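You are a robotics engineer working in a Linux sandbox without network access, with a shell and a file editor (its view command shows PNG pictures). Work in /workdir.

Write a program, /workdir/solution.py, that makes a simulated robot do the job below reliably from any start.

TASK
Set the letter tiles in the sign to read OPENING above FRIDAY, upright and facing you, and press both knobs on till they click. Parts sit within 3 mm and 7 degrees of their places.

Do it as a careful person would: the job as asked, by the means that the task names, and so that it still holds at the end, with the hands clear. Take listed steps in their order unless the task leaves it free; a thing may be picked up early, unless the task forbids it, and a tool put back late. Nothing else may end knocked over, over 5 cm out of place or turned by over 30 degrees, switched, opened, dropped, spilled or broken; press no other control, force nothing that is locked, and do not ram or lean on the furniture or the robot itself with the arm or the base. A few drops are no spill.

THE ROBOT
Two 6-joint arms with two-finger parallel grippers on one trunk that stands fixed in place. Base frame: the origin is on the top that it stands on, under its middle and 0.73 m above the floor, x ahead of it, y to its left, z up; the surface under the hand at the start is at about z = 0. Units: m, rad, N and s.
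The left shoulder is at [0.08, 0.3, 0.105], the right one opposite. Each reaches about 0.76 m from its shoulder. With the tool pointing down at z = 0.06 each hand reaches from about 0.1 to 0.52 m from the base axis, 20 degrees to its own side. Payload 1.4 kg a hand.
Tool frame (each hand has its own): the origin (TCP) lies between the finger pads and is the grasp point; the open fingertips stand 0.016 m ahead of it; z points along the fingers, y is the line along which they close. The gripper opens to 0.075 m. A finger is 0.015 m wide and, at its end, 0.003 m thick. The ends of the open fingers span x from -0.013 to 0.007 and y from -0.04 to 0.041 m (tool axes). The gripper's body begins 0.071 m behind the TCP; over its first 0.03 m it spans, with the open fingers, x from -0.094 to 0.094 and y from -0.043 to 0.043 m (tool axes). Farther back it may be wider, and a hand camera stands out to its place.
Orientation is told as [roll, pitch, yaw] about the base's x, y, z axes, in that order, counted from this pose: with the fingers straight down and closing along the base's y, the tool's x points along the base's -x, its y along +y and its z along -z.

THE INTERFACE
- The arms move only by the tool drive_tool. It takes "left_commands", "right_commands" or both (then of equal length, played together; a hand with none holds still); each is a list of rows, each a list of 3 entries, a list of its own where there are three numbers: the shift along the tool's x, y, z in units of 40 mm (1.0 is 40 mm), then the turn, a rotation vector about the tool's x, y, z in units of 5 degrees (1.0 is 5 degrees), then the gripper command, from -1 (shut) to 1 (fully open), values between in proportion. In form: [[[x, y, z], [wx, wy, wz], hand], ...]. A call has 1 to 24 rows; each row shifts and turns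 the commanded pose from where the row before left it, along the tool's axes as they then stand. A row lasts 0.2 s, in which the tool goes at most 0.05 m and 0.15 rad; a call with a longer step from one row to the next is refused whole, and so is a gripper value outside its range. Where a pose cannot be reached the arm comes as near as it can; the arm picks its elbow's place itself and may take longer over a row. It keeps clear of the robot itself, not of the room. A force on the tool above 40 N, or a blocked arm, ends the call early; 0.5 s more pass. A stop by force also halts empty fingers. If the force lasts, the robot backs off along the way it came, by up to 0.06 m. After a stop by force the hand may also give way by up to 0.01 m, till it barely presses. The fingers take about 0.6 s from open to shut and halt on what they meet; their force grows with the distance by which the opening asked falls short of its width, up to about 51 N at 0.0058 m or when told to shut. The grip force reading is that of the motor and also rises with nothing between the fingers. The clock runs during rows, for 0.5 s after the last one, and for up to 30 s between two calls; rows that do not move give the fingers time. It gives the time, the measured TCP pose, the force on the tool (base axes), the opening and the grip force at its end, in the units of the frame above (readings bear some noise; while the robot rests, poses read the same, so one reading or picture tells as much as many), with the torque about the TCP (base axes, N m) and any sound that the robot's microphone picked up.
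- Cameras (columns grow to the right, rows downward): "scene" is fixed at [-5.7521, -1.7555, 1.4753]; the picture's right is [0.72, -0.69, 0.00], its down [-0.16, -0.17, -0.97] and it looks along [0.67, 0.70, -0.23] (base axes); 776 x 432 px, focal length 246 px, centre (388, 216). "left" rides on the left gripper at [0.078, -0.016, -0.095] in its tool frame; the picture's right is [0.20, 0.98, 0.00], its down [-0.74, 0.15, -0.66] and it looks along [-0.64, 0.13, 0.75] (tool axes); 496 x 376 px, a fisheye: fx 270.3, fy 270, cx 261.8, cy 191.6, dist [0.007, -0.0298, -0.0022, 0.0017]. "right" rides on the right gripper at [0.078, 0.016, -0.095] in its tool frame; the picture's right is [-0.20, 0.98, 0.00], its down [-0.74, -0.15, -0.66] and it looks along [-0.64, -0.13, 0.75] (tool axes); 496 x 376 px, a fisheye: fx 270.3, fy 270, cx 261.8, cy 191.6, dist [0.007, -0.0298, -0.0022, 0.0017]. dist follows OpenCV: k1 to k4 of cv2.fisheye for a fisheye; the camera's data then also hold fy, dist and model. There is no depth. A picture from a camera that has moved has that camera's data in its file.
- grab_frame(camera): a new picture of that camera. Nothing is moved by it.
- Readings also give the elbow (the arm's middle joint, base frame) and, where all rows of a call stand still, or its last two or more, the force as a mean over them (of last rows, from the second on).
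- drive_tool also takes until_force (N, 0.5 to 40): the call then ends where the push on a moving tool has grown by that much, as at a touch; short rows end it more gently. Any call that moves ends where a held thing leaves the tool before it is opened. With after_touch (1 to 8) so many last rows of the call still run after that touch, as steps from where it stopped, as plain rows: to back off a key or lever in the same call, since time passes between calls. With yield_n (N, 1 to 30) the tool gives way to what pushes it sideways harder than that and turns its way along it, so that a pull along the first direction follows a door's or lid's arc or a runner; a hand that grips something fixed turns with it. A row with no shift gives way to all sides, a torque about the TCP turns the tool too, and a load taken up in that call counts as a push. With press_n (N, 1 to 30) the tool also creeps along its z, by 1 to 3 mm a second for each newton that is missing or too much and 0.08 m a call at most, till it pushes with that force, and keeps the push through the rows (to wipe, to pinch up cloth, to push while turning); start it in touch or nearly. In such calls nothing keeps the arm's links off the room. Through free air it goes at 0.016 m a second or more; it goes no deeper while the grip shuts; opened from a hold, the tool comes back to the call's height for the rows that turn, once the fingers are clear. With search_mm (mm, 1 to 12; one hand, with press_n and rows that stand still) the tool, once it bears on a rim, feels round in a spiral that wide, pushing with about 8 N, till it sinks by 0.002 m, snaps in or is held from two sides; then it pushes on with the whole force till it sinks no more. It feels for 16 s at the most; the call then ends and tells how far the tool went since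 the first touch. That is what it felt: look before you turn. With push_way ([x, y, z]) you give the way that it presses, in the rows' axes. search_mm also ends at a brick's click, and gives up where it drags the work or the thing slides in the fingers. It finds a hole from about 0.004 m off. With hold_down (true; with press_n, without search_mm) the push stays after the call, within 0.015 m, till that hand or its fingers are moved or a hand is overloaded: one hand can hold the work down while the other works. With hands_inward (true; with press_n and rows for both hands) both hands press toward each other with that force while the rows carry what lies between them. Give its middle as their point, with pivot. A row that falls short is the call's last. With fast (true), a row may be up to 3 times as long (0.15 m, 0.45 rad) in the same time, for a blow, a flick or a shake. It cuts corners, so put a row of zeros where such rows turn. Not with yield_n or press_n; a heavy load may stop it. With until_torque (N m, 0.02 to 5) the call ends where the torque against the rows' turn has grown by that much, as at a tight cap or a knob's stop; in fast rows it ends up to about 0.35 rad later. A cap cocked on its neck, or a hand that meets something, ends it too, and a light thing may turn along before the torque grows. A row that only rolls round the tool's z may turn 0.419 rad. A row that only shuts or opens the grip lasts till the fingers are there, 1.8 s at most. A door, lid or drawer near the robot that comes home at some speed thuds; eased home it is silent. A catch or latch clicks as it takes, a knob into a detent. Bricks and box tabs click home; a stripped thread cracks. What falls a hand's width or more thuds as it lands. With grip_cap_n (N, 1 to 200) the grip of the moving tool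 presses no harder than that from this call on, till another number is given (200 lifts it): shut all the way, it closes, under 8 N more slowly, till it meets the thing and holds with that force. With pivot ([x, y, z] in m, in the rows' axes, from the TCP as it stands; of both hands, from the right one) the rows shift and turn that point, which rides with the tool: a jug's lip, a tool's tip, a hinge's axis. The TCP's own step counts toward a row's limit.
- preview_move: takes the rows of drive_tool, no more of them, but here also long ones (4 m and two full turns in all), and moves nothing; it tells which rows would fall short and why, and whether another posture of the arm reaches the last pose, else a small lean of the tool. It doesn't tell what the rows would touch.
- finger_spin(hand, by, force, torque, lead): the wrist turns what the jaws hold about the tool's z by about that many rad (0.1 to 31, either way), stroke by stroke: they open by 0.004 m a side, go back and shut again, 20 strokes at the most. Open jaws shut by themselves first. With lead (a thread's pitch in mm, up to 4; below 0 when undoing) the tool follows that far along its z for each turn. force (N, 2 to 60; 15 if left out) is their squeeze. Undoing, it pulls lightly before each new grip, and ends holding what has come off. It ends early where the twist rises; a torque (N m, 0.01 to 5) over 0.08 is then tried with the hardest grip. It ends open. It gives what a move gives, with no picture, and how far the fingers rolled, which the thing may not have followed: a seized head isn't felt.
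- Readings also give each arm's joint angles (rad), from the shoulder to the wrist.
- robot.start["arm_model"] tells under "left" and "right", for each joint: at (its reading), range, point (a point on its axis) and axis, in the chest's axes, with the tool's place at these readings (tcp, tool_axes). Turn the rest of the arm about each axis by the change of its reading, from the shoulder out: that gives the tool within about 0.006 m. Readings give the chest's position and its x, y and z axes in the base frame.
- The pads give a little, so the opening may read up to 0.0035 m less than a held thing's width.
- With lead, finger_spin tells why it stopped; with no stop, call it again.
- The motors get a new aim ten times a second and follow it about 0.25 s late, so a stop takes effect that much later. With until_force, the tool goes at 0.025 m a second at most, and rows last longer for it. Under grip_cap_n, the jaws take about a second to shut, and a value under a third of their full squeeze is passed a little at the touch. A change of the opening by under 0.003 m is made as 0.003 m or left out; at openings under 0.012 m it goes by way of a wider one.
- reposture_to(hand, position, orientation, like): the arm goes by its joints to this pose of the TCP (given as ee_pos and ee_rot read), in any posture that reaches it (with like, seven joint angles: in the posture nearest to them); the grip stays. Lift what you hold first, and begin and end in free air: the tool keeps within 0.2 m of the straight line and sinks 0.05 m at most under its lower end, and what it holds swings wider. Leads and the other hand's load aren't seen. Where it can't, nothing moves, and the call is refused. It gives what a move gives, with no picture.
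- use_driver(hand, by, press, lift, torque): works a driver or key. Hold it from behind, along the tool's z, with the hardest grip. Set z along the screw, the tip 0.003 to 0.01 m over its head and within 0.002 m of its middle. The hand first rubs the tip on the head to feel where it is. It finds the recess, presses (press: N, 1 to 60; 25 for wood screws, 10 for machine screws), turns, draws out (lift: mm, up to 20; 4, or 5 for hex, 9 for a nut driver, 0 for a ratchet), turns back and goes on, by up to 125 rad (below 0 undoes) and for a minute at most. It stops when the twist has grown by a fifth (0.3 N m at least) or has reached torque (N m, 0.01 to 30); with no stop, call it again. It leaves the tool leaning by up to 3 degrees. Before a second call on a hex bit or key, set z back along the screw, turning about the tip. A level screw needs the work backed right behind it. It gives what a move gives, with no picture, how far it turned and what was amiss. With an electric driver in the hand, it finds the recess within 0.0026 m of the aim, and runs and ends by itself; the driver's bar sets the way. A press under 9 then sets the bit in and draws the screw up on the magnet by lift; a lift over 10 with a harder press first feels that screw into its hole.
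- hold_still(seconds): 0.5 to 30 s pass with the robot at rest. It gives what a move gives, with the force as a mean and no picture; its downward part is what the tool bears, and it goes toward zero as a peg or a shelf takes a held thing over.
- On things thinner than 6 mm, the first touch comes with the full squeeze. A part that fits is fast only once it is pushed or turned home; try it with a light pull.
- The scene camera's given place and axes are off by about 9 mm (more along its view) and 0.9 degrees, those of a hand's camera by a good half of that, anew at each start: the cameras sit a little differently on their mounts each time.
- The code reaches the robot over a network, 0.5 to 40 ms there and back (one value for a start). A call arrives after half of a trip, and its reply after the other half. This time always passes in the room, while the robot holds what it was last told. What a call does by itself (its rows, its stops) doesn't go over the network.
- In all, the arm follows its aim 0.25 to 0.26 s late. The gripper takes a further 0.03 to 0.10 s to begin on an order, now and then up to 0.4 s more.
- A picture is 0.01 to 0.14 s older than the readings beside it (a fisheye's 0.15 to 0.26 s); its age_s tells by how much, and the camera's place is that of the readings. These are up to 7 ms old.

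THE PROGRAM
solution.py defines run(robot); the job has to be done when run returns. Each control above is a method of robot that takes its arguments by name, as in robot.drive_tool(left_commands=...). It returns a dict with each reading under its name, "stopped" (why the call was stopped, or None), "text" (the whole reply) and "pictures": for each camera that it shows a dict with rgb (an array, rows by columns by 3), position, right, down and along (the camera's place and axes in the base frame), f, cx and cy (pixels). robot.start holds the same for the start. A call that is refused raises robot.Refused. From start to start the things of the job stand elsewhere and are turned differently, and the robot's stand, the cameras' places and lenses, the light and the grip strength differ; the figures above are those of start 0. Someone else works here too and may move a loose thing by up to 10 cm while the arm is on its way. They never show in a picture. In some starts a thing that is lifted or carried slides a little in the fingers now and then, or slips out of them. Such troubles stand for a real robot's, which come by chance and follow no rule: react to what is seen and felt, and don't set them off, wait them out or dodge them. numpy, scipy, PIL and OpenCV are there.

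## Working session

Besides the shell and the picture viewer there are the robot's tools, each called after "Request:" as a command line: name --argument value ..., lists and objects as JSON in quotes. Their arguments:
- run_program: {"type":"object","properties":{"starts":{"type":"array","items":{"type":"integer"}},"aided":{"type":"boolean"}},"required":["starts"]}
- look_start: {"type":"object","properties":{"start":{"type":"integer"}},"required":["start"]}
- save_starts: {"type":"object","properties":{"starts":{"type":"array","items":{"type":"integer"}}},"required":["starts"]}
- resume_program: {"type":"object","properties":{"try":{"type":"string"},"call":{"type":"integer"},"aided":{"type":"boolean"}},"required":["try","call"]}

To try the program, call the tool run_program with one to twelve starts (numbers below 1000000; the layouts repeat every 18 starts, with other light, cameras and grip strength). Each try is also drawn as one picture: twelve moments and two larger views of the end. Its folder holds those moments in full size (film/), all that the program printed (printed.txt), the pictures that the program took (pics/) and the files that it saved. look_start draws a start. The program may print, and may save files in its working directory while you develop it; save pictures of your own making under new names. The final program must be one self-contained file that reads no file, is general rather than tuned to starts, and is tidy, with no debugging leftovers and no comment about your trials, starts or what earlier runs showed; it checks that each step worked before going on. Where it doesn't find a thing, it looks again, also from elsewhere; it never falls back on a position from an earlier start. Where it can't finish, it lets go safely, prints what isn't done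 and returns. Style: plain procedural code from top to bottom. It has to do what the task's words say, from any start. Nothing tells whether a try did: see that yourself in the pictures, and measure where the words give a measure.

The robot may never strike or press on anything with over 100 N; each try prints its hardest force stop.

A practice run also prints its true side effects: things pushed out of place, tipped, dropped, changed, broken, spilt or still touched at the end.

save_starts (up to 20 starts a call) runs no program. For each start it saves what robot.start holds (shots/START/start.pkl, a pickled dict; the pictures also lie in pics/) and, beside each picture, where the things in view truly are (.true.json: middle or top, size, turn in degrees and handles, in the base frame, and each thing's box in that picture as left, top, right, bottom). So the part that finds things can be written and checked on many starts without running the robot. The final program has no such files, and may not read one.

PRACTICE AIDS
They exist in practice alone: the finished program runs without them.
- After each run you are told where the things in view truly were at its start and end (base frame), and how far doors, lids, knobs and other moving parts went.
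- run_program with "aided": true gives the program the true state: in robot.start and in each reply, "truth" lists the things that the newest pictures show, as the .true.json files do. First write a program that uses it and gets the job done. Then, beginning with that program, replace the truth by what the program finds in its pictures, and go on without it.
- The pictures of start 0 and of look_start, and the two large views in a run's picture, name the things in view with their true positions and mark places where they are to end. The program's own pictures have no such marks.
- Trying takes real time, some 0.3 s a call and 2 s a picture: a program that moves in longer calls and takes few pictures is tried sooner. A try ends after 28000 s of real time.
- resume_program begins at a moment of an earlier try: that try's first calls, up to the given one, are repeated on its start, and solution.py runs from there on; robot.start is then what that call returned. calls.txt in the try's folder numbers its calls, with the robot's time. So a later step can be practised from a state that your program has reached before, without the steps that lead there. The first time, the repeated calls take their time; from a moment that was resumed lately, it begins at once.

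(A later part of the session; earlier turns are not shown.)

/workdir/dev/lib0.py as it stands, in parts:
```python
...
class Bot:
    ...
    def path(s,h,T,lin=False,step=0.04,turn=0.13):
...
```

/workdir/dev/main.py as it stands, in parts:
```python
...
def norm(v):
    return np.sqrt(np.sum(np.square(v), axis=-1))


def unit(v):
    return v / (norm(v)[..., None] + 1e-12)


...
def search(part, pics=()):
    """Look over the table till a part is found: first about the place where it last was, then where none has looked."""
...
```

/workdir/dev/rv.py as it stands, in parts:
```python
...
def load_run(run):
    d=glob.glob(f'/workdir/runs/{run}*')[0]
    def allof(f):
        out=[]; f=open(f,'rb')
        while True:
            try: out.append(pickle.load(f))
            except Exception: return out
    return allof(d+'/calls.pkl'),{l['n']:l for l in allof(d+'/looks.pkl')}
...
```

```bash
cd /workdir; awk '$1>=40 && $1<=80' runs/024_start211/log.txt | sed 's/  */ /g' | cut -c1-260; echo; awk '$1>=415 && $1<=575' runs/024_start207/log.txt | grep -v " move " | sed 's/  */ /g' | cut -c1-200
```

```text
 40 move [0.28 -0.27 -0.27 0.24 0.26 0.75] [0.7 0.5 -1.2 0.9 1.0 1.4] [24.1 4.3 -0.6 11.7 14.6 36.8]
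 41 look left 0.92 sign 0.89
 41 seated a spare tile 0.75 0.19 [-0.35 -0.04 0.01 -0.01 0.01 -0.14]
 41 seated a spare tile 0.88 0.12 [0.20 -0.97 0.20 -0.06 -0.05 0.01]
 41 seated a spare tile 0.82 0.15 [0.1 -2.3 0.1 -0.0 -0.1 0.0]
 41 seated a spare tile 0.89 0.22 [-0.05 0.52 0.17 0.02 -0.27 0.73]
 41 seated a spare tile 0.76 0.20 [-0.15 -0.67 -0.53 -0.13 0.31 -0.01]
 41 seated a spare tile 0.83 0.23 [-0.60 -0.64 -0.68 -0.01 0.39 -0.15]
 41 seated a spare tile 1.00 0.32 [-0.65 -0.00 -0.08 -0.01 0.45 -0.27]
 41 inspected left [0.98 1.00 1.00 1.00 0.81 1.00 1.00] [0.98 1.00 1.00 1.00 0.81 1.00 1.00] [0.75 0.96 0.87 0.89 0.76 1.00 1.00]
 42 move [0.37 -0.33 -0.23 0.31 0.14 0.06] [-0.2 0.5 -1.3 1.1 -0.5 -0.5] [-91.0 19.4 -36.8 14.4 -30.8 -63.2]
 43 move [0.25 -0.43 0.06 -0.39 -0.01 0.13] [-0.2 1.0 -0.9 -1.4 -0.7 -0.5] [-9.9 22.7 -2.8 -37.3 -16.2 -31.5]
 44 look right 0.79
 44 seated a spare tile 0.91 0.35 [0.24 -0.64 0.52 -0.15 -0.05 0.55]
 44 seated a spare tile 0.96 0.44 [0.6 -1.4 0.5 0.0 0.0 0.1]
 44 seated a spare tile 0.78 0.28 [0.4 -1.2 -0.0 -0.0 -0.3 -0.4]
 44 seated a spare tile 0.68 0.26 [0.2 -1.5 0.1 -0.1 -0.4 -0.4]
 44 seated a spare tile 0.99 0.53 [0.68 -0.74 0.35 0.18 0.08 -0.21]
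 44 seated a spare tile 0.99 0.61 [0.18 -0.69 0.09 -0.12 -0.34 -0.27]
 44 seated a spare tile 0.65 0.32 [-0.27 -0.53 0.36 -0.34 -0.66 -0.31]
 44 inspected right [1.00 1.00 1.00 1.00 1.00 1.00 0.92] [1.00 1.00 1.00 1.00 1.00 1.00 0.92] [0.91 0.96 0.78 0.68 0.99 0.99 0.65]
 44 letters DNAIRGOYP-IEFN [0.83 0.88 0.73 0.98 0.79 0.85 0.88 0.93 0.84 0.84 0.99 0.71 0.78 0.90]
 44 PRINT the first knob: to a better place with the right hand
 44 (0, -36, 0, 14) [147.2 -552.8 12.5]
 45 move [-0.02 0.05 -0.31 0.23 0.02 0.23] [0.4 1.0 0.5 -0.6 -0.9 0.9] [19.7 34.7 9.4 -18.9 -33.4 48.7]
 46 look sign 0.88
 46 loose the first knob 11 0.92 0.43 0.99 81 0.12 [383.2 -170.2 12.2] [-0.62 0.78 0.11]
 46 PRINT the first knob lies otherwise than thought; trying anew
 47 move [0.05 0.06 -0.13 -0.01 0.16 -0.28] [0.4 -1.1 -1.0 0.6 -0.7 0.6] [0.0 -0.6 -2.6 3.2 -0.0 0.0]
 47 PRINT the second knob: to a better place with the right hand
 47 (1.2, 36, 0, 14) [147.2 -552.8 12.5]
 48 move [-0.32 0.33 0.03 -0.05 -0.21 -0.35] [0.2 -0.5 0.8 -1.4 0.4 -0.9] [2.6 -22.8 50.8 -49.7 4.9 -32.7]
 49 look sign 0.91 right 0.86
 49 loose the second knob 11 0.77 0.14 0.77 83 0.02 [305.5 -300.5 24.6] [-0.36 -0.93 0.10]
 50 move [0.62 0.38 -0.25 0.01 0.38 1.00] [0.0 1.1 0.5 -1.3 0.9 -0.1] [-0.0 0.6 1.9 -2.5 -0.0 -0.0]
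 51 look sign 0.87 right 0.85
 51 loose the second knob 11 0.83 0.18 0.82 66 0.05 [305.0 -300.2 24.8] [-0.36 -0.93 0.10]
 52 move [-0.3 0.3 0.8 -1.6 -0.3 -0.2] [0.2 1.1 1.5 -3.0 0.4 0.5] [-0.0 0.9 1.7 -2.6 -0.0 -0.0]
 52 touched 9.44
 53 look sign 0.96 right 0.82
 53 loose the second knob 11 0.78 0.17 0.66 65 0.06 [305.1 -299.7 25.0] [-0.37 -0.92 0.11]
 53 pick knob [-0.1 0.3 -0.3 -4.7 -0.2 -6.9]
 54 REPLY stopped in row 3 (right hand): the force on the tool passed its limit at 40 N (the readings are from after the stop); the commanded pose is now the measured one []
 54 PRINT the right arm was stopped: stopped in row 3 (right hand): the force on the tool passed its limit at 40 N (the readings are from after the stop); the commanded pose is now the measured one; trying anew
 56 move [0.11 0.04 -0.10 0.85 0.07 0.15] [0.5 -0.7 -1.1 1.3 0.6 0.8] [0.0 -0.4 -3.3 3.6 0.0 0.0]
 56 PRINT the first knob: to a better place with the right hand
 56 (2, -18, 0, 14) [147.2 -552.8 12.5]
 57 move [-0.14 -0.03 0.06 0.20 -0.23 -0.51] [-0.5 1.1 0.7 0.9 -1.0 0.3] [-11.6 6.5 23.2 12.8 -4.8 3.8]
 58 look sign 0.82
 58 loose the first knob 11 0.96 0.42 1.00 91 0.23 [382.5 -170.9 11.7] [-0.62 0.78 0.11]
 59 move [0.01 -0.07 0.20 0.17 -0.08 -0.01] [-0.5 1.1 0.8 -0.7 -1.0 -0.7] [-0.0 0.6 1.3 -1.9 0.0 -0.0]
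 60 look sign 0.68
 60 loose the first knob 11 0.95 0.37 1.00 103 0.29 [382.7 -170.6 12.6] [-0.62 0.78 0.12]
 61 move [-0.31 0.04 0.10 0.09 0.29 0.15] [0.2 1.2 0.8 -0.7 -0.7 -0.6] [-0.0 0.7 1.1 -1.8 0.0 -0.0]
 62 move [-0.07 0.17 0.17 -0.50 0.39 -0.29] [-0.5 1.4 0.9 -1.3 1.0 0.4] [-0.3 0.6 0.9 -1.3 0.3 0.1]
 62 down 1.00 1.50 [0.0 1.8 3.0]
 63 move [0.2 0.5 0.5 -1.0 0.8 -0.3] [-0.4 1.9 1.4 -2.3 1.8 -1.0] [-0.1 0.5 0.6 -1.3 0.4 -0.3]
 63 down 5.00 1.45 [0.3 0.1 5.7]
 63 touched 2.44
 64 look sign 0.83
 64 loose the first knob 11 0.90 0.30 1.00 115 0.28 [382.7 -170.6 13.5] [-0.63 0.77 0.12]
 64 pick knob [-0.6 0.7 0.8 0.8 1.3 -0.2]
 65 gripped 24.40
 66 move [0.05 -0.27 0.24 -0.40 -0.10 0.13] [-0.2 -1.9 -0.9 0.9 0.1 -0.5] [0.0 -0.8 -2.5 3.3 -0.0 0.0]
 67 held [-0.6 -1.4 0.5] 0.84 108 0.30 0.30 [0.09 0.16]
 67 look sign 0.77
 69 move [-0.48 0.28 0.04 0.06 -0.14 -0.18] [-0.8 0.7 0.5 -1.0 1.3 -0.9] [-29.9 3.1 38.8 -30.8 19.4 -77.7]
 70 held [0.84 -0.76 0.61] 1.00 107 0.34 0.34 [0.08 0.08]
 70 look right 0.89
 71 move [0.20 0.08 0.12 -0.03 0.08 -0.03] [-0.4 0.7 0.6 -1.0 1.4 -0.8] [-0.0 1.6 1.9 -3.6 -0.0 -0.0]
 72 move [-0.23 0.31 0.21 -0.44 -0.60 0.00] [0.3 0.9 0.8 -1.4 0.8 -0.8] [0.2 1.3 1.3 -2.4 0.1 -0.1]
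 72 down 1.00 1.97 [0.3 1.1 3.3]
 73 move [-0.3 0.8 0.6 -1.3 -0.9 -0.0] [-0.7 1.7 1.4 -2.7 -1.1 -0.8] [-0.2 0.9 0.7 -1.5 -0.6 -0.0]
 73 down 5.00 1.58 [1.6 4.1 8.6]
 76 move [-0.02 -0.10 -0.04 -0.01 -0.06 0.00] [0.38 -0.99 -0.90 0.69 0.42 0.64] [0.0 -1.2 -2.8 4.0 0.0 0.0]
 77 look right 0.87
 77 loose the first knob 11 0.94 0.31 1.00 88 0.27 [148.2 -553.5 16.6] [-0.69 -0.70 0.16]
 77 PRINT the second knob: to a better place with the right hand
 77 (1.2, 36, 0, 14) [246.0 -625.0 12.5]
 78 move [-0.42 0.11 0.24 0.08 -0.03 -0.07] [0.1 -0.7 1.0 -1.1 0.5 0.6] [27.6 -22.5 51.0 -50.0 5.5 51.7]
 79 look sign 0.88 right 0.83
 79 loose the second knob 11 0.78 0.15 0.72 85 0.15 [304.5 -299.9 25.4] [-0.36 -0.93 0.11]
 80 move [-0.13 -0.51 0.06 -0.06 -0.15 -0.27] [-0.5 0.4 0.9 -1.2 -0.8 -1.0] [-0.0 0.5 2.0 -2.5 -0.0 -0.0]

 416 look left 1.00 sign 0.96
 416 loose the first knob 11 0.91 0.35 0.98 95 0.37 [176.9 96.1 14.8] [-0.73 -0.67 0.11]
 418 down 1.00 0.48 [-2.4 0.1 3.4]
 419 down 5.00 0.43 [-2.8 -2.6 7.3]
 419 touched 4.20
 420 look left 1.00 sign 1.00
 420 loose the first knob 11 0.92 0.40 0.98 114 1.02 [177.0 95.8 13.0] [-0.73 -0.67 0.11]
 420 pick knob [-0.3 0.5 -0.4 0.6 -1.4 0.1]
 421 gripped 24.50
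 423 held [2.7 0.3 -0.7] 0.92 110 0.29 0.30 [0.09 0.11]
 423 look left 0.96 sign 0.95
 424 REPLY stopped in row 15 (left hand): the held thing left the tool; the commanded pose is now the measured one [('heard', 'thud')]
 424 PRINT the first knob slipped out of the left hand; trying anew
 425 loose the first knob 0
 427 look left 0.91 sign 0.87
 427 loose the first knob 9 0.77 0.24 0.88 48 0.89 [320.7 19.1 15.0] [-0.71 0.70 0.10]
 427 costs 0.04 inf
 427 PRINT the second knob: to the left post with the left hand
 429 look sign 0.93
 429 loose the second knob 11 0.91 0.43 1.00 84 0.13 [154.4 -102.3 15.5] [0.70 0.70 0.12]
 431 look sign 0.97
 431 loose the second knob 11 0.92 0.41 0.98 89 0.41 [155.0 -100.6 15.3] [0.71 0.70 0.11]
 433 down 1.00 0.00 [2.6 1.9 3.2]
 434 down 5.00 0.93 [4.9 2.7 7.7]
 434 touched 5.30
 435 look sign 0.97
 435 loose the second knob 11 0.91 0.45 0.98 114 1.28 [155.6 -100.8 13.3] [0.71 0.70 0.11]
 435 pick knob [0.5 0.2 0.2 -0.1 -1.4 -0.0]
 436 gripped 24.50
 438 held [0.8 1.0 -1.1] 0.99 105 0.43 0.43 [0.05 0.04]
 438 look sign 0.94
 441 held [-0.13 -0.04 -0.44] 0.77 107 0.28 0.28 [0.00 0.03]
 441 look sign 0.96
 441 above [-1.0 -1.0 39.5]
 442 aimed 24.00 [-1.1 1.0 23.0] [0.60 0.00 0.70]
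 443 held [-0.07 0.59 -0.24] 0.73 106 0.29 0.29 [0.09 0.29]
 443 look left 1.00 sign 0.93
 443 near [-1.7 2.2 23.8]
 444 aimed 16.00 [-1.7 -0.9 13.9] [-0.5 -0.6 1.5]
 445 aimed 16.00 [1.1 1.0 18.6] [2.2 -2.0 -0.1]
 446 aimed 16.00 [-0.2 -0.5 17.4] [-1.1 0.6 -0.1]
 447 aimed 5.00 [-0.2 -0.4 8.9] [-3.1 2.1 4.1]
 448 aimed 0.00 [-0.3 -0.5 8.6] [-3.6 3.6 8.6]
 449 held [0.52 0.14 0.18] 0.73 99 0.25 0.24 [0.00 0.03]
 449 look left 1.00 sign 0.82
 449 down [1.4 1.1 9.2]
 450 aimed 24.00 [0.4 1.1 22.7] [1.2 -2.8 0.3]
 451 held [0.88 0.27 -0.13] 0.60 105 0.25 0.18 [2.3 3.0]
 451 look left 1.00 sign 0.79
 451 near [-0.5 1.7 21.0]
 452 aimed 16.00 [0.5 -1.2 15.8] [0.60 -0.70 0.70]
 453 aimed 16.00 [-1.1 0.8 13.5] [0.30 0.60 -1.00]
 454 aimed 16.00 [0.7 0.0 18.1] [-2.7 1.4 -3.0]
 455 aimed 16.00 [-0.2 0.1 16.0] [-1.1 1.7 -2.7]
 456 aimed 5.00 [1.4 -1.3 10.6] [-2.0 2.2 -0.7]
 457 aimed 0.00 [2.6 -2.9 10.0] [-3.8 1.7 1.4]
 458 held [0.37 0.72 -0.45] 0.69 98 0.25 0.25 [0.11 0.32]
 458 look left 1.00 sign 0.80
 458 down [2.9 -3.3 10.6]
 459 aimed 24.00 [-1.0 2.2 18.9] [-0.1 -0.6 -2.7]
 460 held [0.58 0.00 -0.47] 0.75 107 0.28 0.27 [0.02 0.01]
 460 look left 1.00 sign 0.80
 460 near [-1.3 2.3 17.7]
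 461 aimed 16.00 [0.8 -3.0 16.3] [-1.9 2.0 -3.1]
 462 aimed 16.00 [2.3 -2.5 16.1] [-1.8 1.7 -3.1]
 463 aimed 5.00 [2.1 -3.0 10.0] [-3.1 1.5 -0.6]
 464 aimed 0.00 [3.1 -4.9 9.7] [-3.2 2.4 2.5]
 465 held [0.60 0.53 -0.53] 0.77 98 0.25 0.25 [0.10 0.24]
 465 look left 1.00 sign 0.81
 465 down [3.5 -4.6 10.5]
 466 aimed 24.00 [-3.2 4.9 22.1] [0.4 -0.1 -2.7]
 467 held [0.52 0.26 0.05] 0.77 107 0.28 0.29 [0.01 0.01]
 467 look left 1.00 sign 0.81
 467 near [-2.8 4.0 21.9]
 468 aimed 16.00 [-2.5 2.8 13.5] [-2.3 1.6 -3.0]
 469 aimed 16.00 [-2.6 0.7 17.2] [-1.4 1.1 -2.2]
 470 aimed 16.00 [-1.4 1.6 16.5] [-2.3 2.4 -2.2]
 471 aimed 5.00 [-2.0 1.7 9.7] [1.8 -1.2 1.0]
 472 aimed 0.00 [0.8 2.0 8.4] [-2.4 2.6 4.2]
 473 held [-0.38 0.74 -0.20] 0.78 99 0.25 0.25 [0.12 0.34]
 473 look left 1.00 sign 0.81
 473 down [0.1 1.7 8.7]
 474 aimed 24.00 [-1.2 2.4 21.4] [1.6 -1.5 -1.3]
 475 held [-0.54 -0.56 -0.65] 0.60 108 0.19 0.22 [0.7 2.6]
 475 look sign 0.93
 475 near [-1.1 1.7 20.8]
 476 aimed 16.00 [2.0 0.9 16.4] [0.60 -0.10 0.40]
 477 aimed 5.00 [1.4 1.3 8.0] [-1.4 1.7 3.1]
 478 aimed 0.00 [0.8 0.6 8.4] [-3.4 3.7 4.8]
 479 held [-1.2 -0.2 0.2] 0.81 99 0.25 0.25 [0.02 0.06]
 479 look left 1.00 sign 0.82
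 479 down [1.4 1.2 8.8]
 480 aimed 24.00 [-1.0 0.6 20.1] [-1.6 0.8 -2.8]
 481 held [0.08 0.64 -0.26] 0.75 106 0.28 0.29 [0.06 0.16]
 481 look left 1.00 sign 0.82
 481 near [-1.6 1.6 19.2]
 482 aimed 16.00 [-2.4 -2.9 18.2] [-2.2 2.6 -3.4]
 483 aimed 16.00 [-2.2 0.2 14.9] [-2.3 2.9 -2.8]
 484 aimed 16.00 [-1.5 -3.5 18.6] [-1.5 2.6 -2.7]
 485 aimed 16.00 [-3.0 -0.2 15.0] [-1.6 2.0 -2.4]
 486 aimed 5.00 [0.4 -3.4 9.1] [0.2 -0.2 2.6]
 487 aimed 0.00 [5.4 -6.8 9.4] [0.0 -0.6 6.7]
 488 held [-0.23 0.47 -0.37] 0.74 97 0.26 0.26 [0.06 0.24]
 488 look sign 0.94
 488 down [4.9 -10.0 11.0]
 489 aimed 24.00 [1.1 -0.0 20.0] [1.7 -1.4 -0.5]
 490 held [0.04 -0.42 -0.20] 0.76 107 0.27 0.27 [0.12 0.88]
 490 look left 1.00 sign 0.95
 490 near [0.8 1.1 19.4]
 491 aimed 16.00 [2.8 -2.4 15.4] [-1.9 1.9 -2.3]
 492 aimed 5.00 [4.2 -5.2 10.8] [-2.5 3.0 -1.5]
 493 aimed 0.00 [5.1 -5.6 10.6] [-3.0 2.5 2.0]
 494 held [0.83 0.79 -0.14] 0.80 100 0.27 0.26 [0.1 1.2]
 494 look left 1.00 sign 0.93
 494 down [4.8 -5.0 10.9]
 495 aimed 24.00 [-4.9 7.3 19.4] [0.0 -0.4 -2.5]
 496 held [0.49 0.31 -0.50] 0.74 106 0.26 0.26 [0.10 0.86]
 496 look left 1.00 sign 0.93
 496 near [-5.6 6.9 18.8]
 497 aimed 16.00 [-3.4 3.1 17.1] [0.0 1.0 -2.2]
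 498 aimed 5.00 [-2.0 2.2 8.9] [1.8 -2.2 0.0]
 499 aimed 0.00 [-1.3 1.9 2.2] [2.6 -2.1 0.0]
 500 held [-0.93 0.49 -0.08] 0.86 90 0.25 0.25 [0.15 0.99]
 500 look left 1.00 sign 0.87
 500 down [-0.2 1.8 3.3]
 505 look left 0.95 sign 0.92
 505 mounted [-0.50 -0.07 0.38] 1.00 75 0.23 0.84
 507 tips [1.4 0.5 1.0] [3.4 2.0 4.6] [45.1 15.0]
 508 REPLY None [('heard', 'snap')]
 508 pressed [0.9 0.5 3.5] [-3.6 -4.1 20.7]
 511 costs 3.65 3.00
 511 PRINT the first knob: to a better place with the left hand
 511 (2, 36, 10, 7) [172.2 -47.2 12.5]
 514 look left 0.85 sign 0.91
 514 loose the first knob 11 0.76 0.21 0.87 67 0.51 [321.9 19.2 15.9] [-0.68 0.73 0.11]
 516 look left 0.98 sign 0.83
 516 loose the first knob 11 0.71 0.22 0.83 58 0.49 [322.5 19.2 14.0] [-0.55 0.83 0.11]
 518 touched 25.43
 519 look left 0.90 sign 0.77
 519 loose the first knob 11 0.66 0.21 0.79 53 0.21 [322.5 19.8 14.3] [-0.51 0.85 0.10]
 519 pick knob [-2.6 -1.6 -2.7 -17.9 4.8 -15.9]
 519 gripped 33.20
 520 PRINT the first knob is not gripped; trying anew
 521 costs inf 2.76
 521 PRINT the first knob: to a better place with the right hand
 521 (0, 0, -20, 7) [172.2 -47.2 12.5]
 525 look left 0.93 sign 0.87
 525 loose the first knob 11 0.71 0.25 0.78 63 2.78 [325.8 16.4 13.5] [-0.51 0.85 0.10]
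 527 look left 0.94 sign 0.70
 527 loose the first knob 11 0.66 0.25 0.88 81 0.19 [327.7 5.9 23.0] [-0.00 -0.00 1.00]
 527 PRINT the first knob lies otherwise than thought; trying anew
 528 costs inf 2.89
 528 PRINT the first knob: to a better place with the right hand
 528 (1.2, -18, -10, 7) [175.0 -150.0 24.0]
 530 look left 0.89 sign 0.72
 530 loose the first knob 11 0.71 0.22 0.63 71 1.62 [326.2 15.7 14.1] [-0.42 0.90 0.11]
 530 PRINT the first knob lies otherwise than thought; trying anew
 531 PRINT the first knob: to a better place with the right hand
 531 (0, -18, -10, 14) [171.0 -500.0 12.5]
 533 look left 0.97 sign 0.71
 533 loose the first knob 11 0.80 0.23 0.61 85 0.05 [326.1 16.0 14.1] [-0.39 0.91 0.10]
 535 look left 0.90 sign 0.83
 535 loose the first knob 11 0.76 0.24 0.67 86 1.39 [326.1 17.7 10.8] [-0.31 0.95 0.09]
 536 touched 28.84
 537 look left 0.84 sign 0.84
 537 loose the first knob 11 0.79 0.24 0.69 87 0.30 [326.4 17.8 10.3] [-0.29 0.95 0.08]
 537 pick knob [2.1 0.3 -1.6 9.4 -3.6 -29.7]
 537 gripped 39.10
 538 PRINT the first knob is not gripped; trying anew
 539 PRINT the first knob: to a better place with the right hand
 539 (0, 0, -20, 7) [172.2 -47.2 12.5]
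 541 look left 0.92 sign 0.96
 541 loose the first knob 11 0.67 0.21 0.65 65 0.18 [326.1 18.0 10.9] [-0.32 0.94 0.07]
 543 look left 0.92 sign 0.78
 543 loose the first knob 11 0.63 0.13 0.62 52 1.45 [325.8 13.9 15.5] [-0.98 0.14 0.10]
 543 PRINT the first knob lies otherwise than thought; trying anew
 544 PRINT the first knob: to a better place with the right hand
 544 (0, -36, 10, 7) [475.0 -304.0 12.5]
 546 look left 0.95 sign 0.81
 546 loose the first knob 11 0.83 0.24 0.78 68 0.10 [326.0 17.5 12.1] [-0.06 0.99 0.10]
 546 PRINT the first knob lies otherwise than thought; trying anew
 547 PRINT the first knob: to a better place with the right hand
 547 (0, -18, -20, 7) [152.8 47.2 12.5]
 549 look left 0.66 sign 0.92
 549 loose the first knob 11 0.75 0.23 0.75 63 0.59 [326.3 16.4 13.5] [-0.60 0.79 0.10]
 549 PRINT the first knob lies otherwise than thought; trying anew
 550 PRINT the first knob: to a better place with the right hand
 550 (0, -36, -10, 7) [146.0 -700.0 12.5]
 552 look left 0.91 sign 0.74
 552 loose the first knob 11 0.79 0.23 0.70 69 1.43 [324.1 17.8 12.9] [-0.51 0.85 0.11]
 554 look left 0.83 sign 0.77
 554 loose the first knob 11 0.83 0.23 0.64 77 0.43 [325.5 16.6 13.3] [-0.49 0.86 0.11]
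 556 touched 9.30
 557 look left 0.88 sign 0.73
 557 loose the first knob 11 0.82 0.21 0.66 77 0.29 [325.8 15.6 12.7] [-0.52 0.85 0.11]
 557 pick knob [-1.0 0.2 1.5 2.0 -2.7 -5.8]
 558 pick knob [-0.2 1.0 -0.3 0.6 -2.3 -5.7]
 559 pick knob [0.6 1.3 -0.4 0.8 -2.2 -6.2]
 561 gripped 23.20
 563 held [0.78 -0.69 -0.17] 0.60 92 0.20 0.21 [0.42 0.91]
 563 look left 0.88 sign 0.74
 568 held [4.8 -0.6 0.4] 0.49 86 0.20 0.31 [0.2 4.2]
 568 look right 1.00
 570 down 1.00 3.22 [0.5 -1.6 2.7]
 571 down 5.00 2.86 [-0.2 0.3 4.3]
 575 look right 1.00
 575 loose the first knob 11 0.87 0.40 0.97 70 1.16 [163.3 -703.3 13.2] [-0.93 0.34 0.11]
```

```bash
cd /workdir/dev; cat rv.py | head -70; python3 rv.py 024_start211 "[45,49,51,53,55]" o
```

```text
"""Review a live run."""
from off import *
import glob
def load_run(run):
    d=glob.glob(f'/workdir/runs/{run}*')[0]
    def allof(f):
        out=[]; f=open(f,'rb')
        while True:
            try: out.append(pickle.load(f))
            except Exception: return out
    return allof(d+'/calls.pkl'),{l['n']:l for l in allof(d+'/looks.pkl')}
def image_of(calls,n): return cv2.imdecode(calls[n][2]['png'],1)[::-1,::-1].copy()
_pal={}
def pic_of(calls,looks,n):
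    l=looks[n]; make_seats(); W.wrist_stop={h:math.inf for h in SIDE}
    if id(calls) not in _pal:
        first=min(looks)
        _pal[id(calls)]={h:make_palette([image_of(calls,k) for k in range(first) if calls[k][0]=='grab_frame' and calls[k][1]['camera']==h]) for h in SIDE}
    W.palette=_pal[id(calls)]
    W.state,W.cov,W.mount,W.found=l['state'].copy(),l['cov'].astype(float),l['mount'],set(l['found'])
    W.posture={h:l['q'] for h in SIDE}
    seats={s.name:s for s in W.seats+W.posts}
    W.parts=[Record(name=a,shape=TILE if t else KNOB,where=w,seat=seats.get(s),pose=p.copy(),slant=0.0,wedged=False) for a,t,w,s,p in l['parts']]
    pic=Record(hand=l['hand'],image=image_of(calls,n),q=l['q'],lag=l['lag'],opening=l['opening'],gripper=hand_shape(l['opening']),camera=l['camera'],n=n)
    develop(pic); return pic
def label(im,t):
    cv2.putText(im,str(t),(5,18),0,0.6,(0,255,255),2); return im
def overlay(pic,scale=1):
    th=scenery(pic); return label(draw(pic,th[1:],scale,th[:1]),pic.n)
if __name__=='__main__':
    calls,looks=load_run(sys.argv[1]); ims=[]
    mode=sys.argv[3] if len(sys.argv)>3 else 'o'
    for n in eval(sys.argv[2]):
        if n not in looks: ims.append(label(image_of(calls,n)[...,::-1].copy(),n)); continue
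        pic=pic_of(calls,looks,n)
        if 'r' in mode: ims.append(label((255*(pic.image[...,::-1]/255.)**0.8).astype(np.uint8),n))
        if 'o' in mode: ims.append(overlay(pic))
        if 'c' in mode: ims.append(classes(pic))
    cols=3 if len(ims)!=4 else 2
    while len(ims)%cols: ims.append(ims[0]*0)
    cv2.imwrite('/tmp/v.png',np.vstack([np.hstack(ims[i:i+cols]) for i in range(0,len(ims),cols)]))Traceback (most recent call last):
  File "/workdir/dev/rv.py", line 34, in <module>
    if n not in looks: ims.append(label(image_of(calls,n)[...,::-1].copy(),n)); continue
                                        ~~~~~~~~^^^^^^^^^
  File "/workdir/dev/rv.py", line 12, in image_of
    def image_of(calls,n): return cv2.imdecode(calls[n][2]['png'],1)[::-1,::-1].copy()
                                               ~~~~~~~~~~~^^^^^^^
KeyError: 'png'
```

```bash
cd /workdir/dev; python3 rv.py 024_start211 "[49,51,53]" ro; cp /tmp/v.png /tmp/v1.png; python3 rv.py 024_start207 "[438,441,443,449,451,458,460,465,494,496,500,505]" o; cat ../runs/024_start211/calls.txt | sed -n 52,58p | cut -c1-300
```

```text
52 100.5 s drive_tool
53 100.5 s grab_frame
54 102.5 s drive_tool
55 103.2 s reposture_to
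56 105.0 s drive_tool
57 113.7 s drive_tool
58 113.7 s grab_frame
```

View /tmp/v1.png

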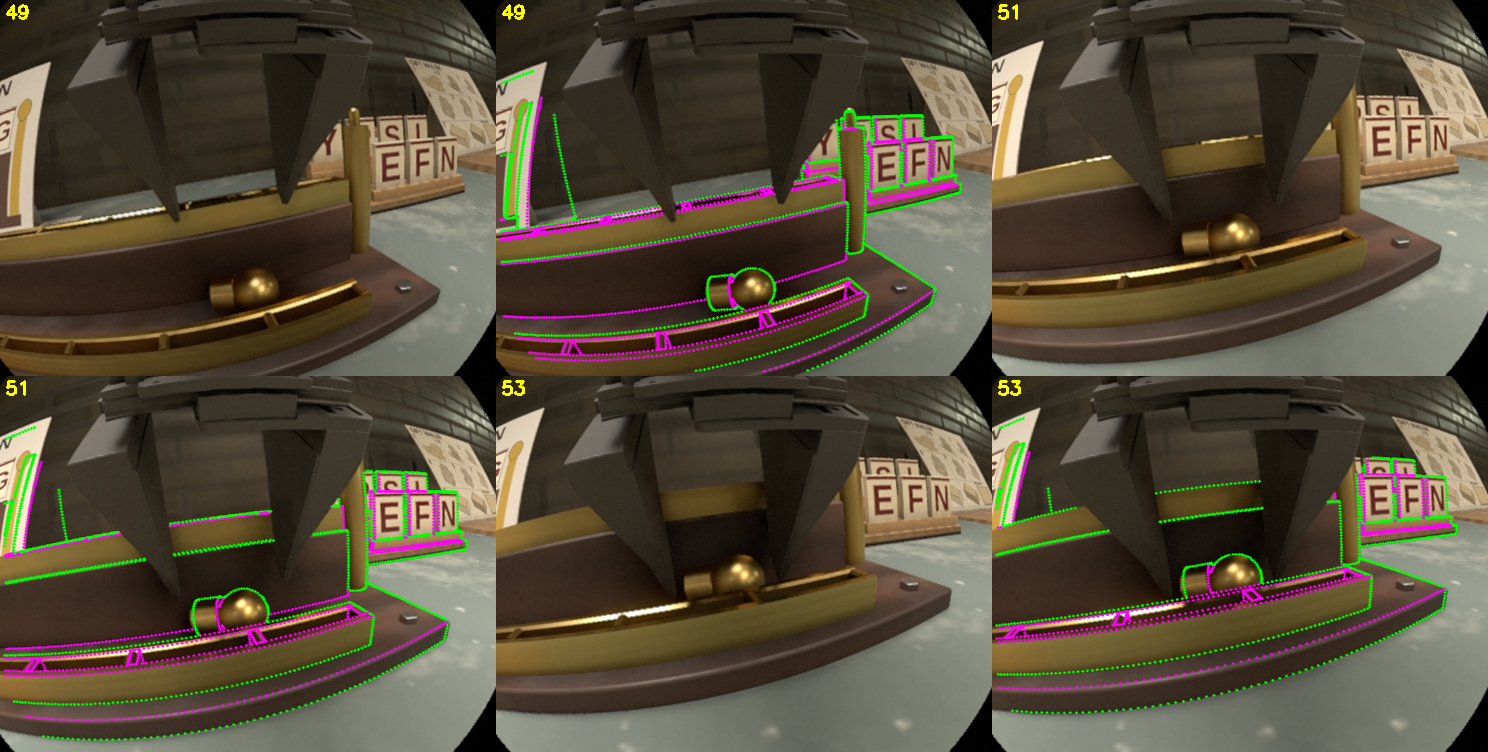

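View /tmp/v.png

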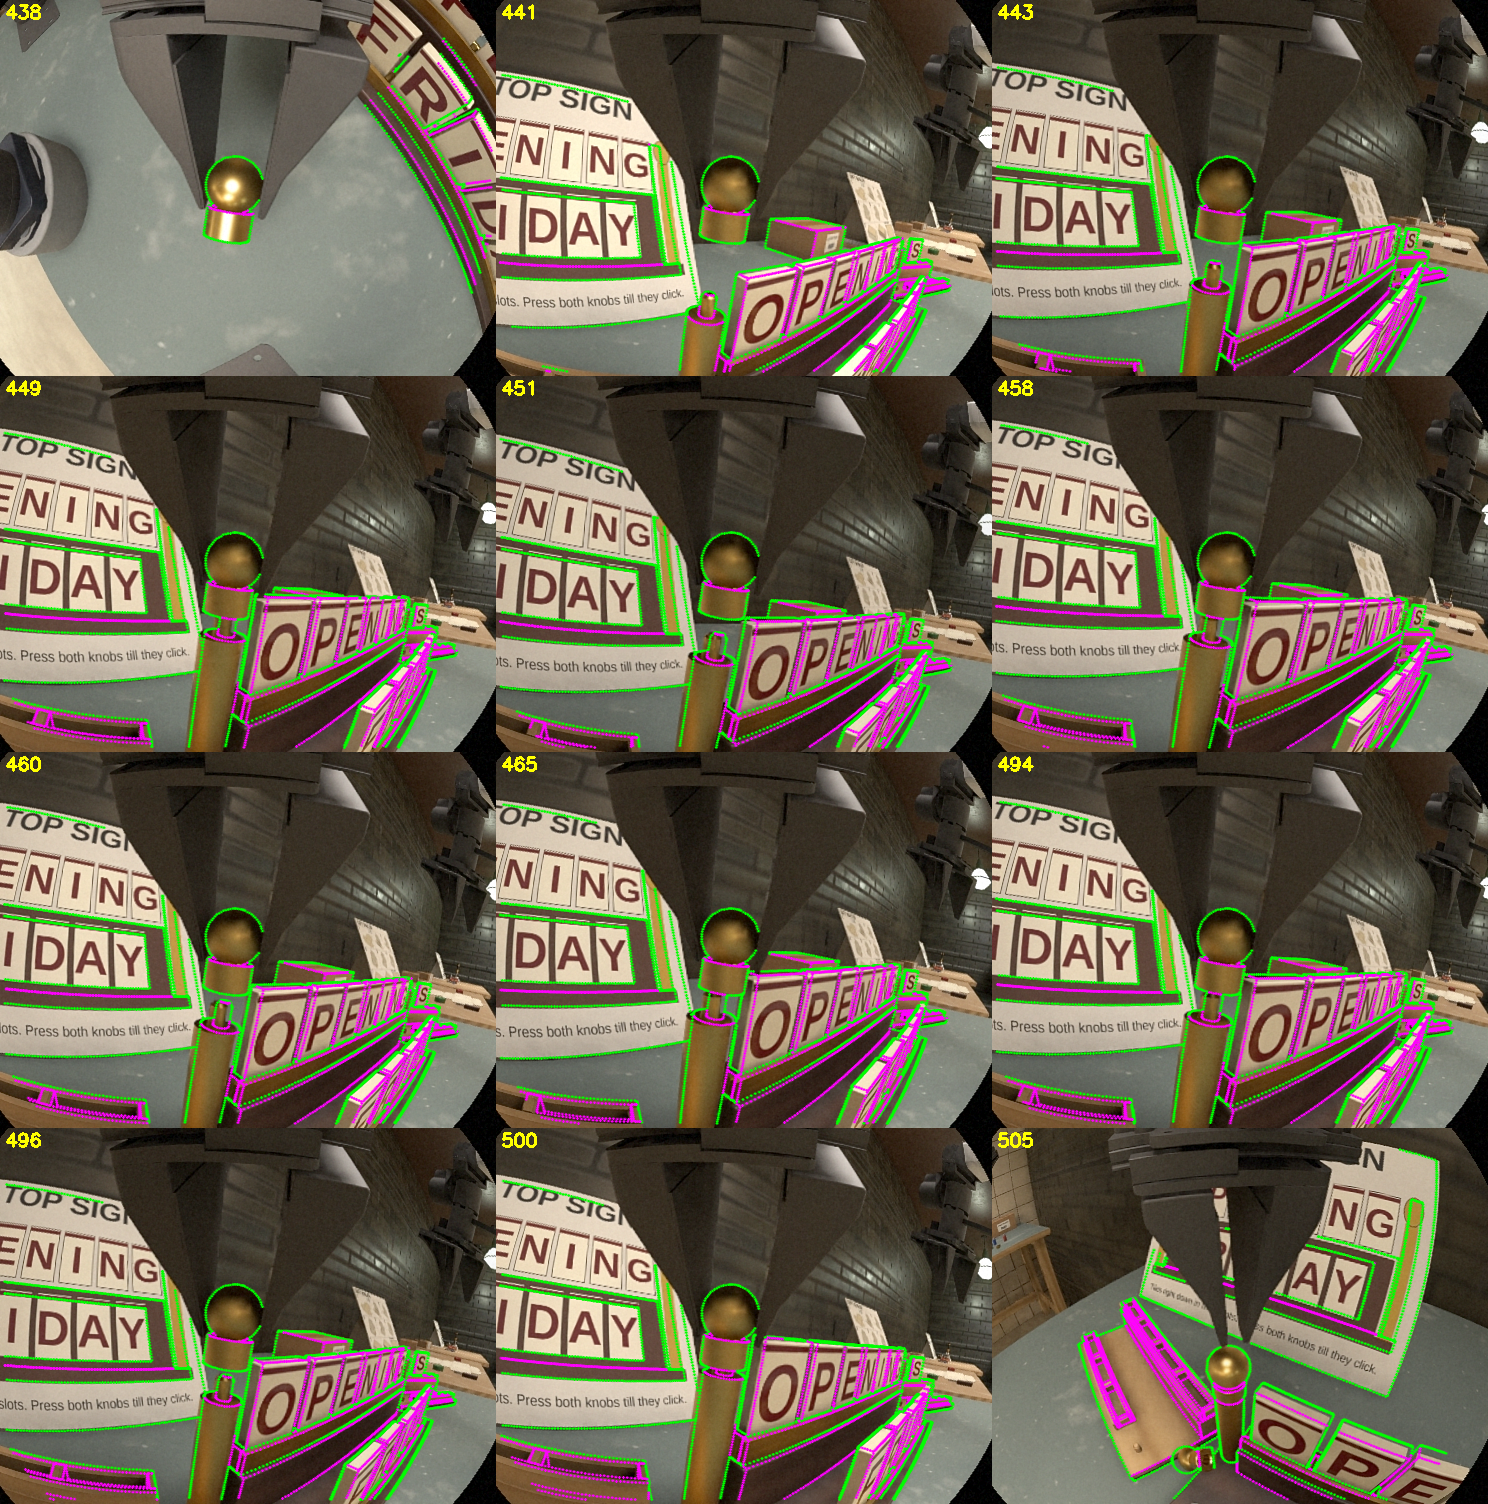

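```bash
cd /workdir; python3 - <<'EOF'
import glob,re
for f in sorted(glob.glob('runs/02[0134]_start*/log.txt')):
    out=[];cur=None
    for l in open(f):
        if ' above [' in l: cur=[]; out.append(cur)
        m=re.search(r'^\s*\d+ down \[(.*)\]',l)
        if m and cur is not None: cur.append(m.group(1))
    print(f[5:17],[len(c) for c in out],[' '.join(c[-1].split()) for c in out if len(c)>2])
EOF
grep -h "pick knob" runs/02[134]_start*/log.txt | sed 's/  */ /g' | awk '{z=$NF; gsub(/\]/,"",z); if (z<-4) print}' | head -60
```

```text
020_start130 [1, 1] []
020_start132 [2, 2] []
020_start136 [1, 1] []
020_start137 [4, 1] ['1.0 -0.2 4.5']
020_start139 [1, 1] []
020_start140 [4, 1] ['2.2 -1.1 5.5']
020_start141 [1, 1] []
020_start142 [2] []
020_start144 [1, 1] []
020_start145 [1, 1] []
020_start146 [1] []
021_start148 [2, 1] []
021_start150 [4, 1] ['-0.4 -0.7 2.1']
021_start152 [4, 1] ['0.6 -0.1 3.8']
021_start153 [1, 1] []
021_start154 [1, 1] []
021_start155 [3, 1] ['0.4 -0.9 2.8']
021_start156 [1, 2] []
021_start157 [1, 1] []
021_start160 [2, 1] []
021_start162 [1, 1] []
021_start164 [2, 2] []
023_start165 [1, 4] ['2.5 1.6 5.7']
023_start166 [4, 3] ['-0.4 1.0 2.0', '1.9 0.2 1.6']
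023_start167 [4, 1] ['0.7 0.1 4.8']
023_start168 [4, 1] ['-0.3 0.3 4.8']
023_start169 [2, 1] []
023_start170 [4, 1] ['-0.7 1.8 2.2']
023_start171 [] []
023_start172 [2, 1] []
023_start173 [2, 1] []
023_start174 [1, 2] []
023_start175 [1] []
023_start176 [1, 1] []
024_start166 [2, 1] []
024_start171 [1, 1] []
024_start175 [2, 1] []
024_start178 [1, 2] []
024_start184 [1, 1] []
024_start189 [1, 1] []
024_start193 [4, 1] ['1.1 1.3 1.3']
024_start207 [8, 2] ['-0.2 1.8 3.3']
024_start211 [1, 1] []
 50 pick knob [-0.2 0.7 0.8 1.1 -0.6 -0.6]
 478 pick knob [0.1 1.8 0.3 1.9 -0.4 -0.3]
 401 pick knob [0.7 0.9 -0.6 0.1 -0.9 -2.3]
 402 pick knob [1.2 1.3 -0.5 0.3 -1.1 -2.5]
 403 pick knob [0.7 0.8 -1.3 -1.0 -0.0 -2.9]
 425 pick knob [-0.06 0.37 -0.14 0.84 0.45 -0.59]
 498 pick knob [-0.03 0.34 0.24 0.30 0.13 -0.88]
 368 pick knob [-0.3 0.5 -1.1 3.2 -2.6 -3.0]
 369 pick knob [-0.3 0.5 -0.4 3.1 -2.5 -3.5]
 370 pick knob [-0.8 0.4 0.7 2.4 -0.3 -2.9]
 422 pick knob [-0.2 0.5 -0.9 0.7 3.2 -1.5]
 423 pick knob [-0.6 -0.5 -0.5 0.6 2.7 -2.1]
 424 pick knob [-0.5 -0.5 0.6 0.3 3.0 -1.6]
 445 pick knob [-1.1 0.9 0.8 1.2 0.1 -1.4]
 101 pick knob [0.2 -0.4 -0.1 -3.0 -1.3 -2.4]
 102 pick knob [0.2 -0.3 -0.3 -2.5 -1.4 -1.9]
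 103 pick knob [0.0 -0.4 -0.3 -2.5 -1.1 -2.5]
 497 pick knob [-0.3 0.9 0.9 -0.1 0.6 -1.5]
 49 pick knob [-0.1 0.3 14.8 2.1 2.5 -2.4]
 50 pick knob [-0.2 0.1 0.2 -3.0 2.4 -2.3]
 51 pick knob [-0.2 0.1 -0.1 -3.1 2.3 -2.3]
 482 pick knob [0.21 0.73 0.04 0.95 0.30 -0.21]
 515 pick knob [0.1 -0.3 -0.2 1.1 -0.5 -0.5]
 387 pick knob [-0.63 0.40 0.39 -0.62 0.39 -0.07]
 432 pick knob [0.2 0.1 -0.8 -1.4 -0.5 -0.7]
 451 pick knob [-0.1 0.6 0.3 1.1 -1.4 -1.8]
 452 pick knob [-0.1 0.9 0.1 1.4 -1.3 -1.7]
 453 pick knob [-0.1 1.1 0.1 1.2 -1.0 -1.9]
 439 pick knob [0.9 -0.5 0.3 -3.4 -0.8 -3.7]
 440 pick knob [0.8 -0.5 0.2 -3.4 -0.7 -3.7]
 441 pick knob [0.8 -0.4 0.1 -3.1 -0.5 -3.3]
 522 pick knob [0.1 0.5 0.4 -0.6 -2.2 -1.0]
 523 pick knob [0.2 0.4 0.4 -0.3 -2.8 -1.3]
 524 pick knob [-0.2 0.3 0.0 -0.7 -1.8 -1.2]
 54 pick knob [3.0 0.4 4.1 -2.5 0.2 -1.4]
 55 pick knob [0.3 0.1 -0.0 -3.4 -0.2 -0.7]
 56 pick knob [0.2 0.2 0.1 -3.2 -0.8 -0.6]
 410 pick knob [0.3 0.3 -0.3 1.4 0.6 -0.5]
 488 pick knob [-0.59 0.19 0.40 -0.62 -0.51 -0.73]
 58 pick knob [-4.4 -0.1 -6.0 0.4 -0.7 -2.5]
 59 pick knob [-2.4 1.4 -2.7 0.5 -1.0 -3.1]
 60 pick knob [-2.2 1.0 -2.2 0.5 -1.1 -3.3]
 351 pick knob [-0.29 0.02 0.27 0.15 -0.45 -0.26]
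 389 pick knob [0.5 1.3 -0.6 0.9 -0.1 -0.8]
 355 pick knob [-0.2 0.4 0.1 1.5 0.1 -1.8]
 356 pick knob [-0.4 0.6 -0.6 1.6 0.1 -1.7]
 391 pick knob [0.4 1.5 -0.2 0.5 -0.3 -1.4]
 419 pick knob [-0.05 0.43 -0.25 0.73 0.42 -0.94]
 440 pick knob [-0.3 0.5 0.1 0.8 -0.7 -1.8]
 441 pick knob [-0.3 0.5 0.4 0.8 -1.2 -1.6]
 401 pick knob [-0.00 0.08 0.11 -0.93 0.15 -0.16]
 423 pick knob [-1.0 -0.0 1.6 -1.2 0.2 -1.7]
 351 pick knob [-0.05 0.67 0.10 -0.20 -0.14 -0.67]
 370 pick knob [0.4 0.3 -0.2 1.9 -1.1 -2.1]
 371 pick knob [0.4 0.7 -0.0 2.1 -1.1 -2.4]
 372 pick knob [0.3 0.7 -0.1 2.0 -0.9 -2.1]
 424 pick knob [0.0 0.4 0.0 1.6 1.6 -0.5]
 49 pick knob [-0.6 -0.4 -0.3 0.5 -0.4 -1.8]
 50 pick knob [-0.6 -0.4 -0.3 0.4 -0.4 -1.8]
 51 pick knob [-0.7 -0.4 -0.3 0.2 0.2 -1.3]
```

```bash
cd /workdir/dev; cat > t67.py <<'EOF'
from rv import *
import re,os
rows=[]
for d in sorted(glob.glob('/workdir/runs/02[0134]_start*')):
    calls,looks=load_run(os.path.basename(d)); a16=a5=None;k=0
    for l in open(d+'/log.txt'):
        if ' above [' in l: k=0
        m=re.search(r'^\s*(\d+)\s+aimed (\S+) \[(.*?)\]',l)
        if m:
            v=np.array(m.group(3).split(),float)
            if float(m.group(2))>10: a16=v
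            elif float(m.group(2))>2: a5=v
        m=re.search(r'^\s*(\d+) down \[(.*)\]',l)
        if m:
            v=np.array(m.group(2).split(),float); L=looks[int(m.group(1))]
            tool=L['camera']@inv(L['mount'][L['hand']]); ah=unit(tool[:2,2]); ac=ah[::-1]*(-1,1)
            p=(a16[:2]+a5[:2])/2
            rows.append((d[-3:],L['hand'],k,p@ah,p@ac,v[2]<6 and norm(v[:2])<7,v[:2]@ah,v[:2]@ac,v[2])); k+=1
pickle.dump(rows,open('/tmp/mounts.pkl','wb'))
im=np.full((700,1400,3),255,np.uint8)
for r in rows:
    o=350+700*(r[1]=='right')
    cv2.circle(im,(int(o-r[4]*50),int(350-r[3]*50)),6,(0,160,0) if r[5] else (0,0,255),-1 if r[2]==0 else 2)
for o in (350,1050):
    cv2.line(im,(o,0),(o,700),(0,0,0)); cv2.line(im,(o-340,350),(o+340,350),(0,0,0)); cv2.circle(im,(o,350),100,(150,150,150))
cv2.imwrite('/tmp/v.png',im)
S=np.array([r[6:] for r in rows if r[5]]); print(S.mean(0),S.std(0),len(S))
for h in SIDE:
    S=np.array([r[3:5] for r in rows if r[5] and r[1]==h]); F=np.array([r[3:5] for r in rows if not r[5] and r[1]==h]); print(h,S.mean(0),len(S),F.mean(0),len(F))
EOF
python3 t67.py
```

```text
[ 0.774 -0.045  1.943] [0.982 0.42  1.092] 81
left [-0.142  0.029] 23 [1.147 0.193] 32
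right [0.347 0.006] 58 [0.895 0.066] 25
```

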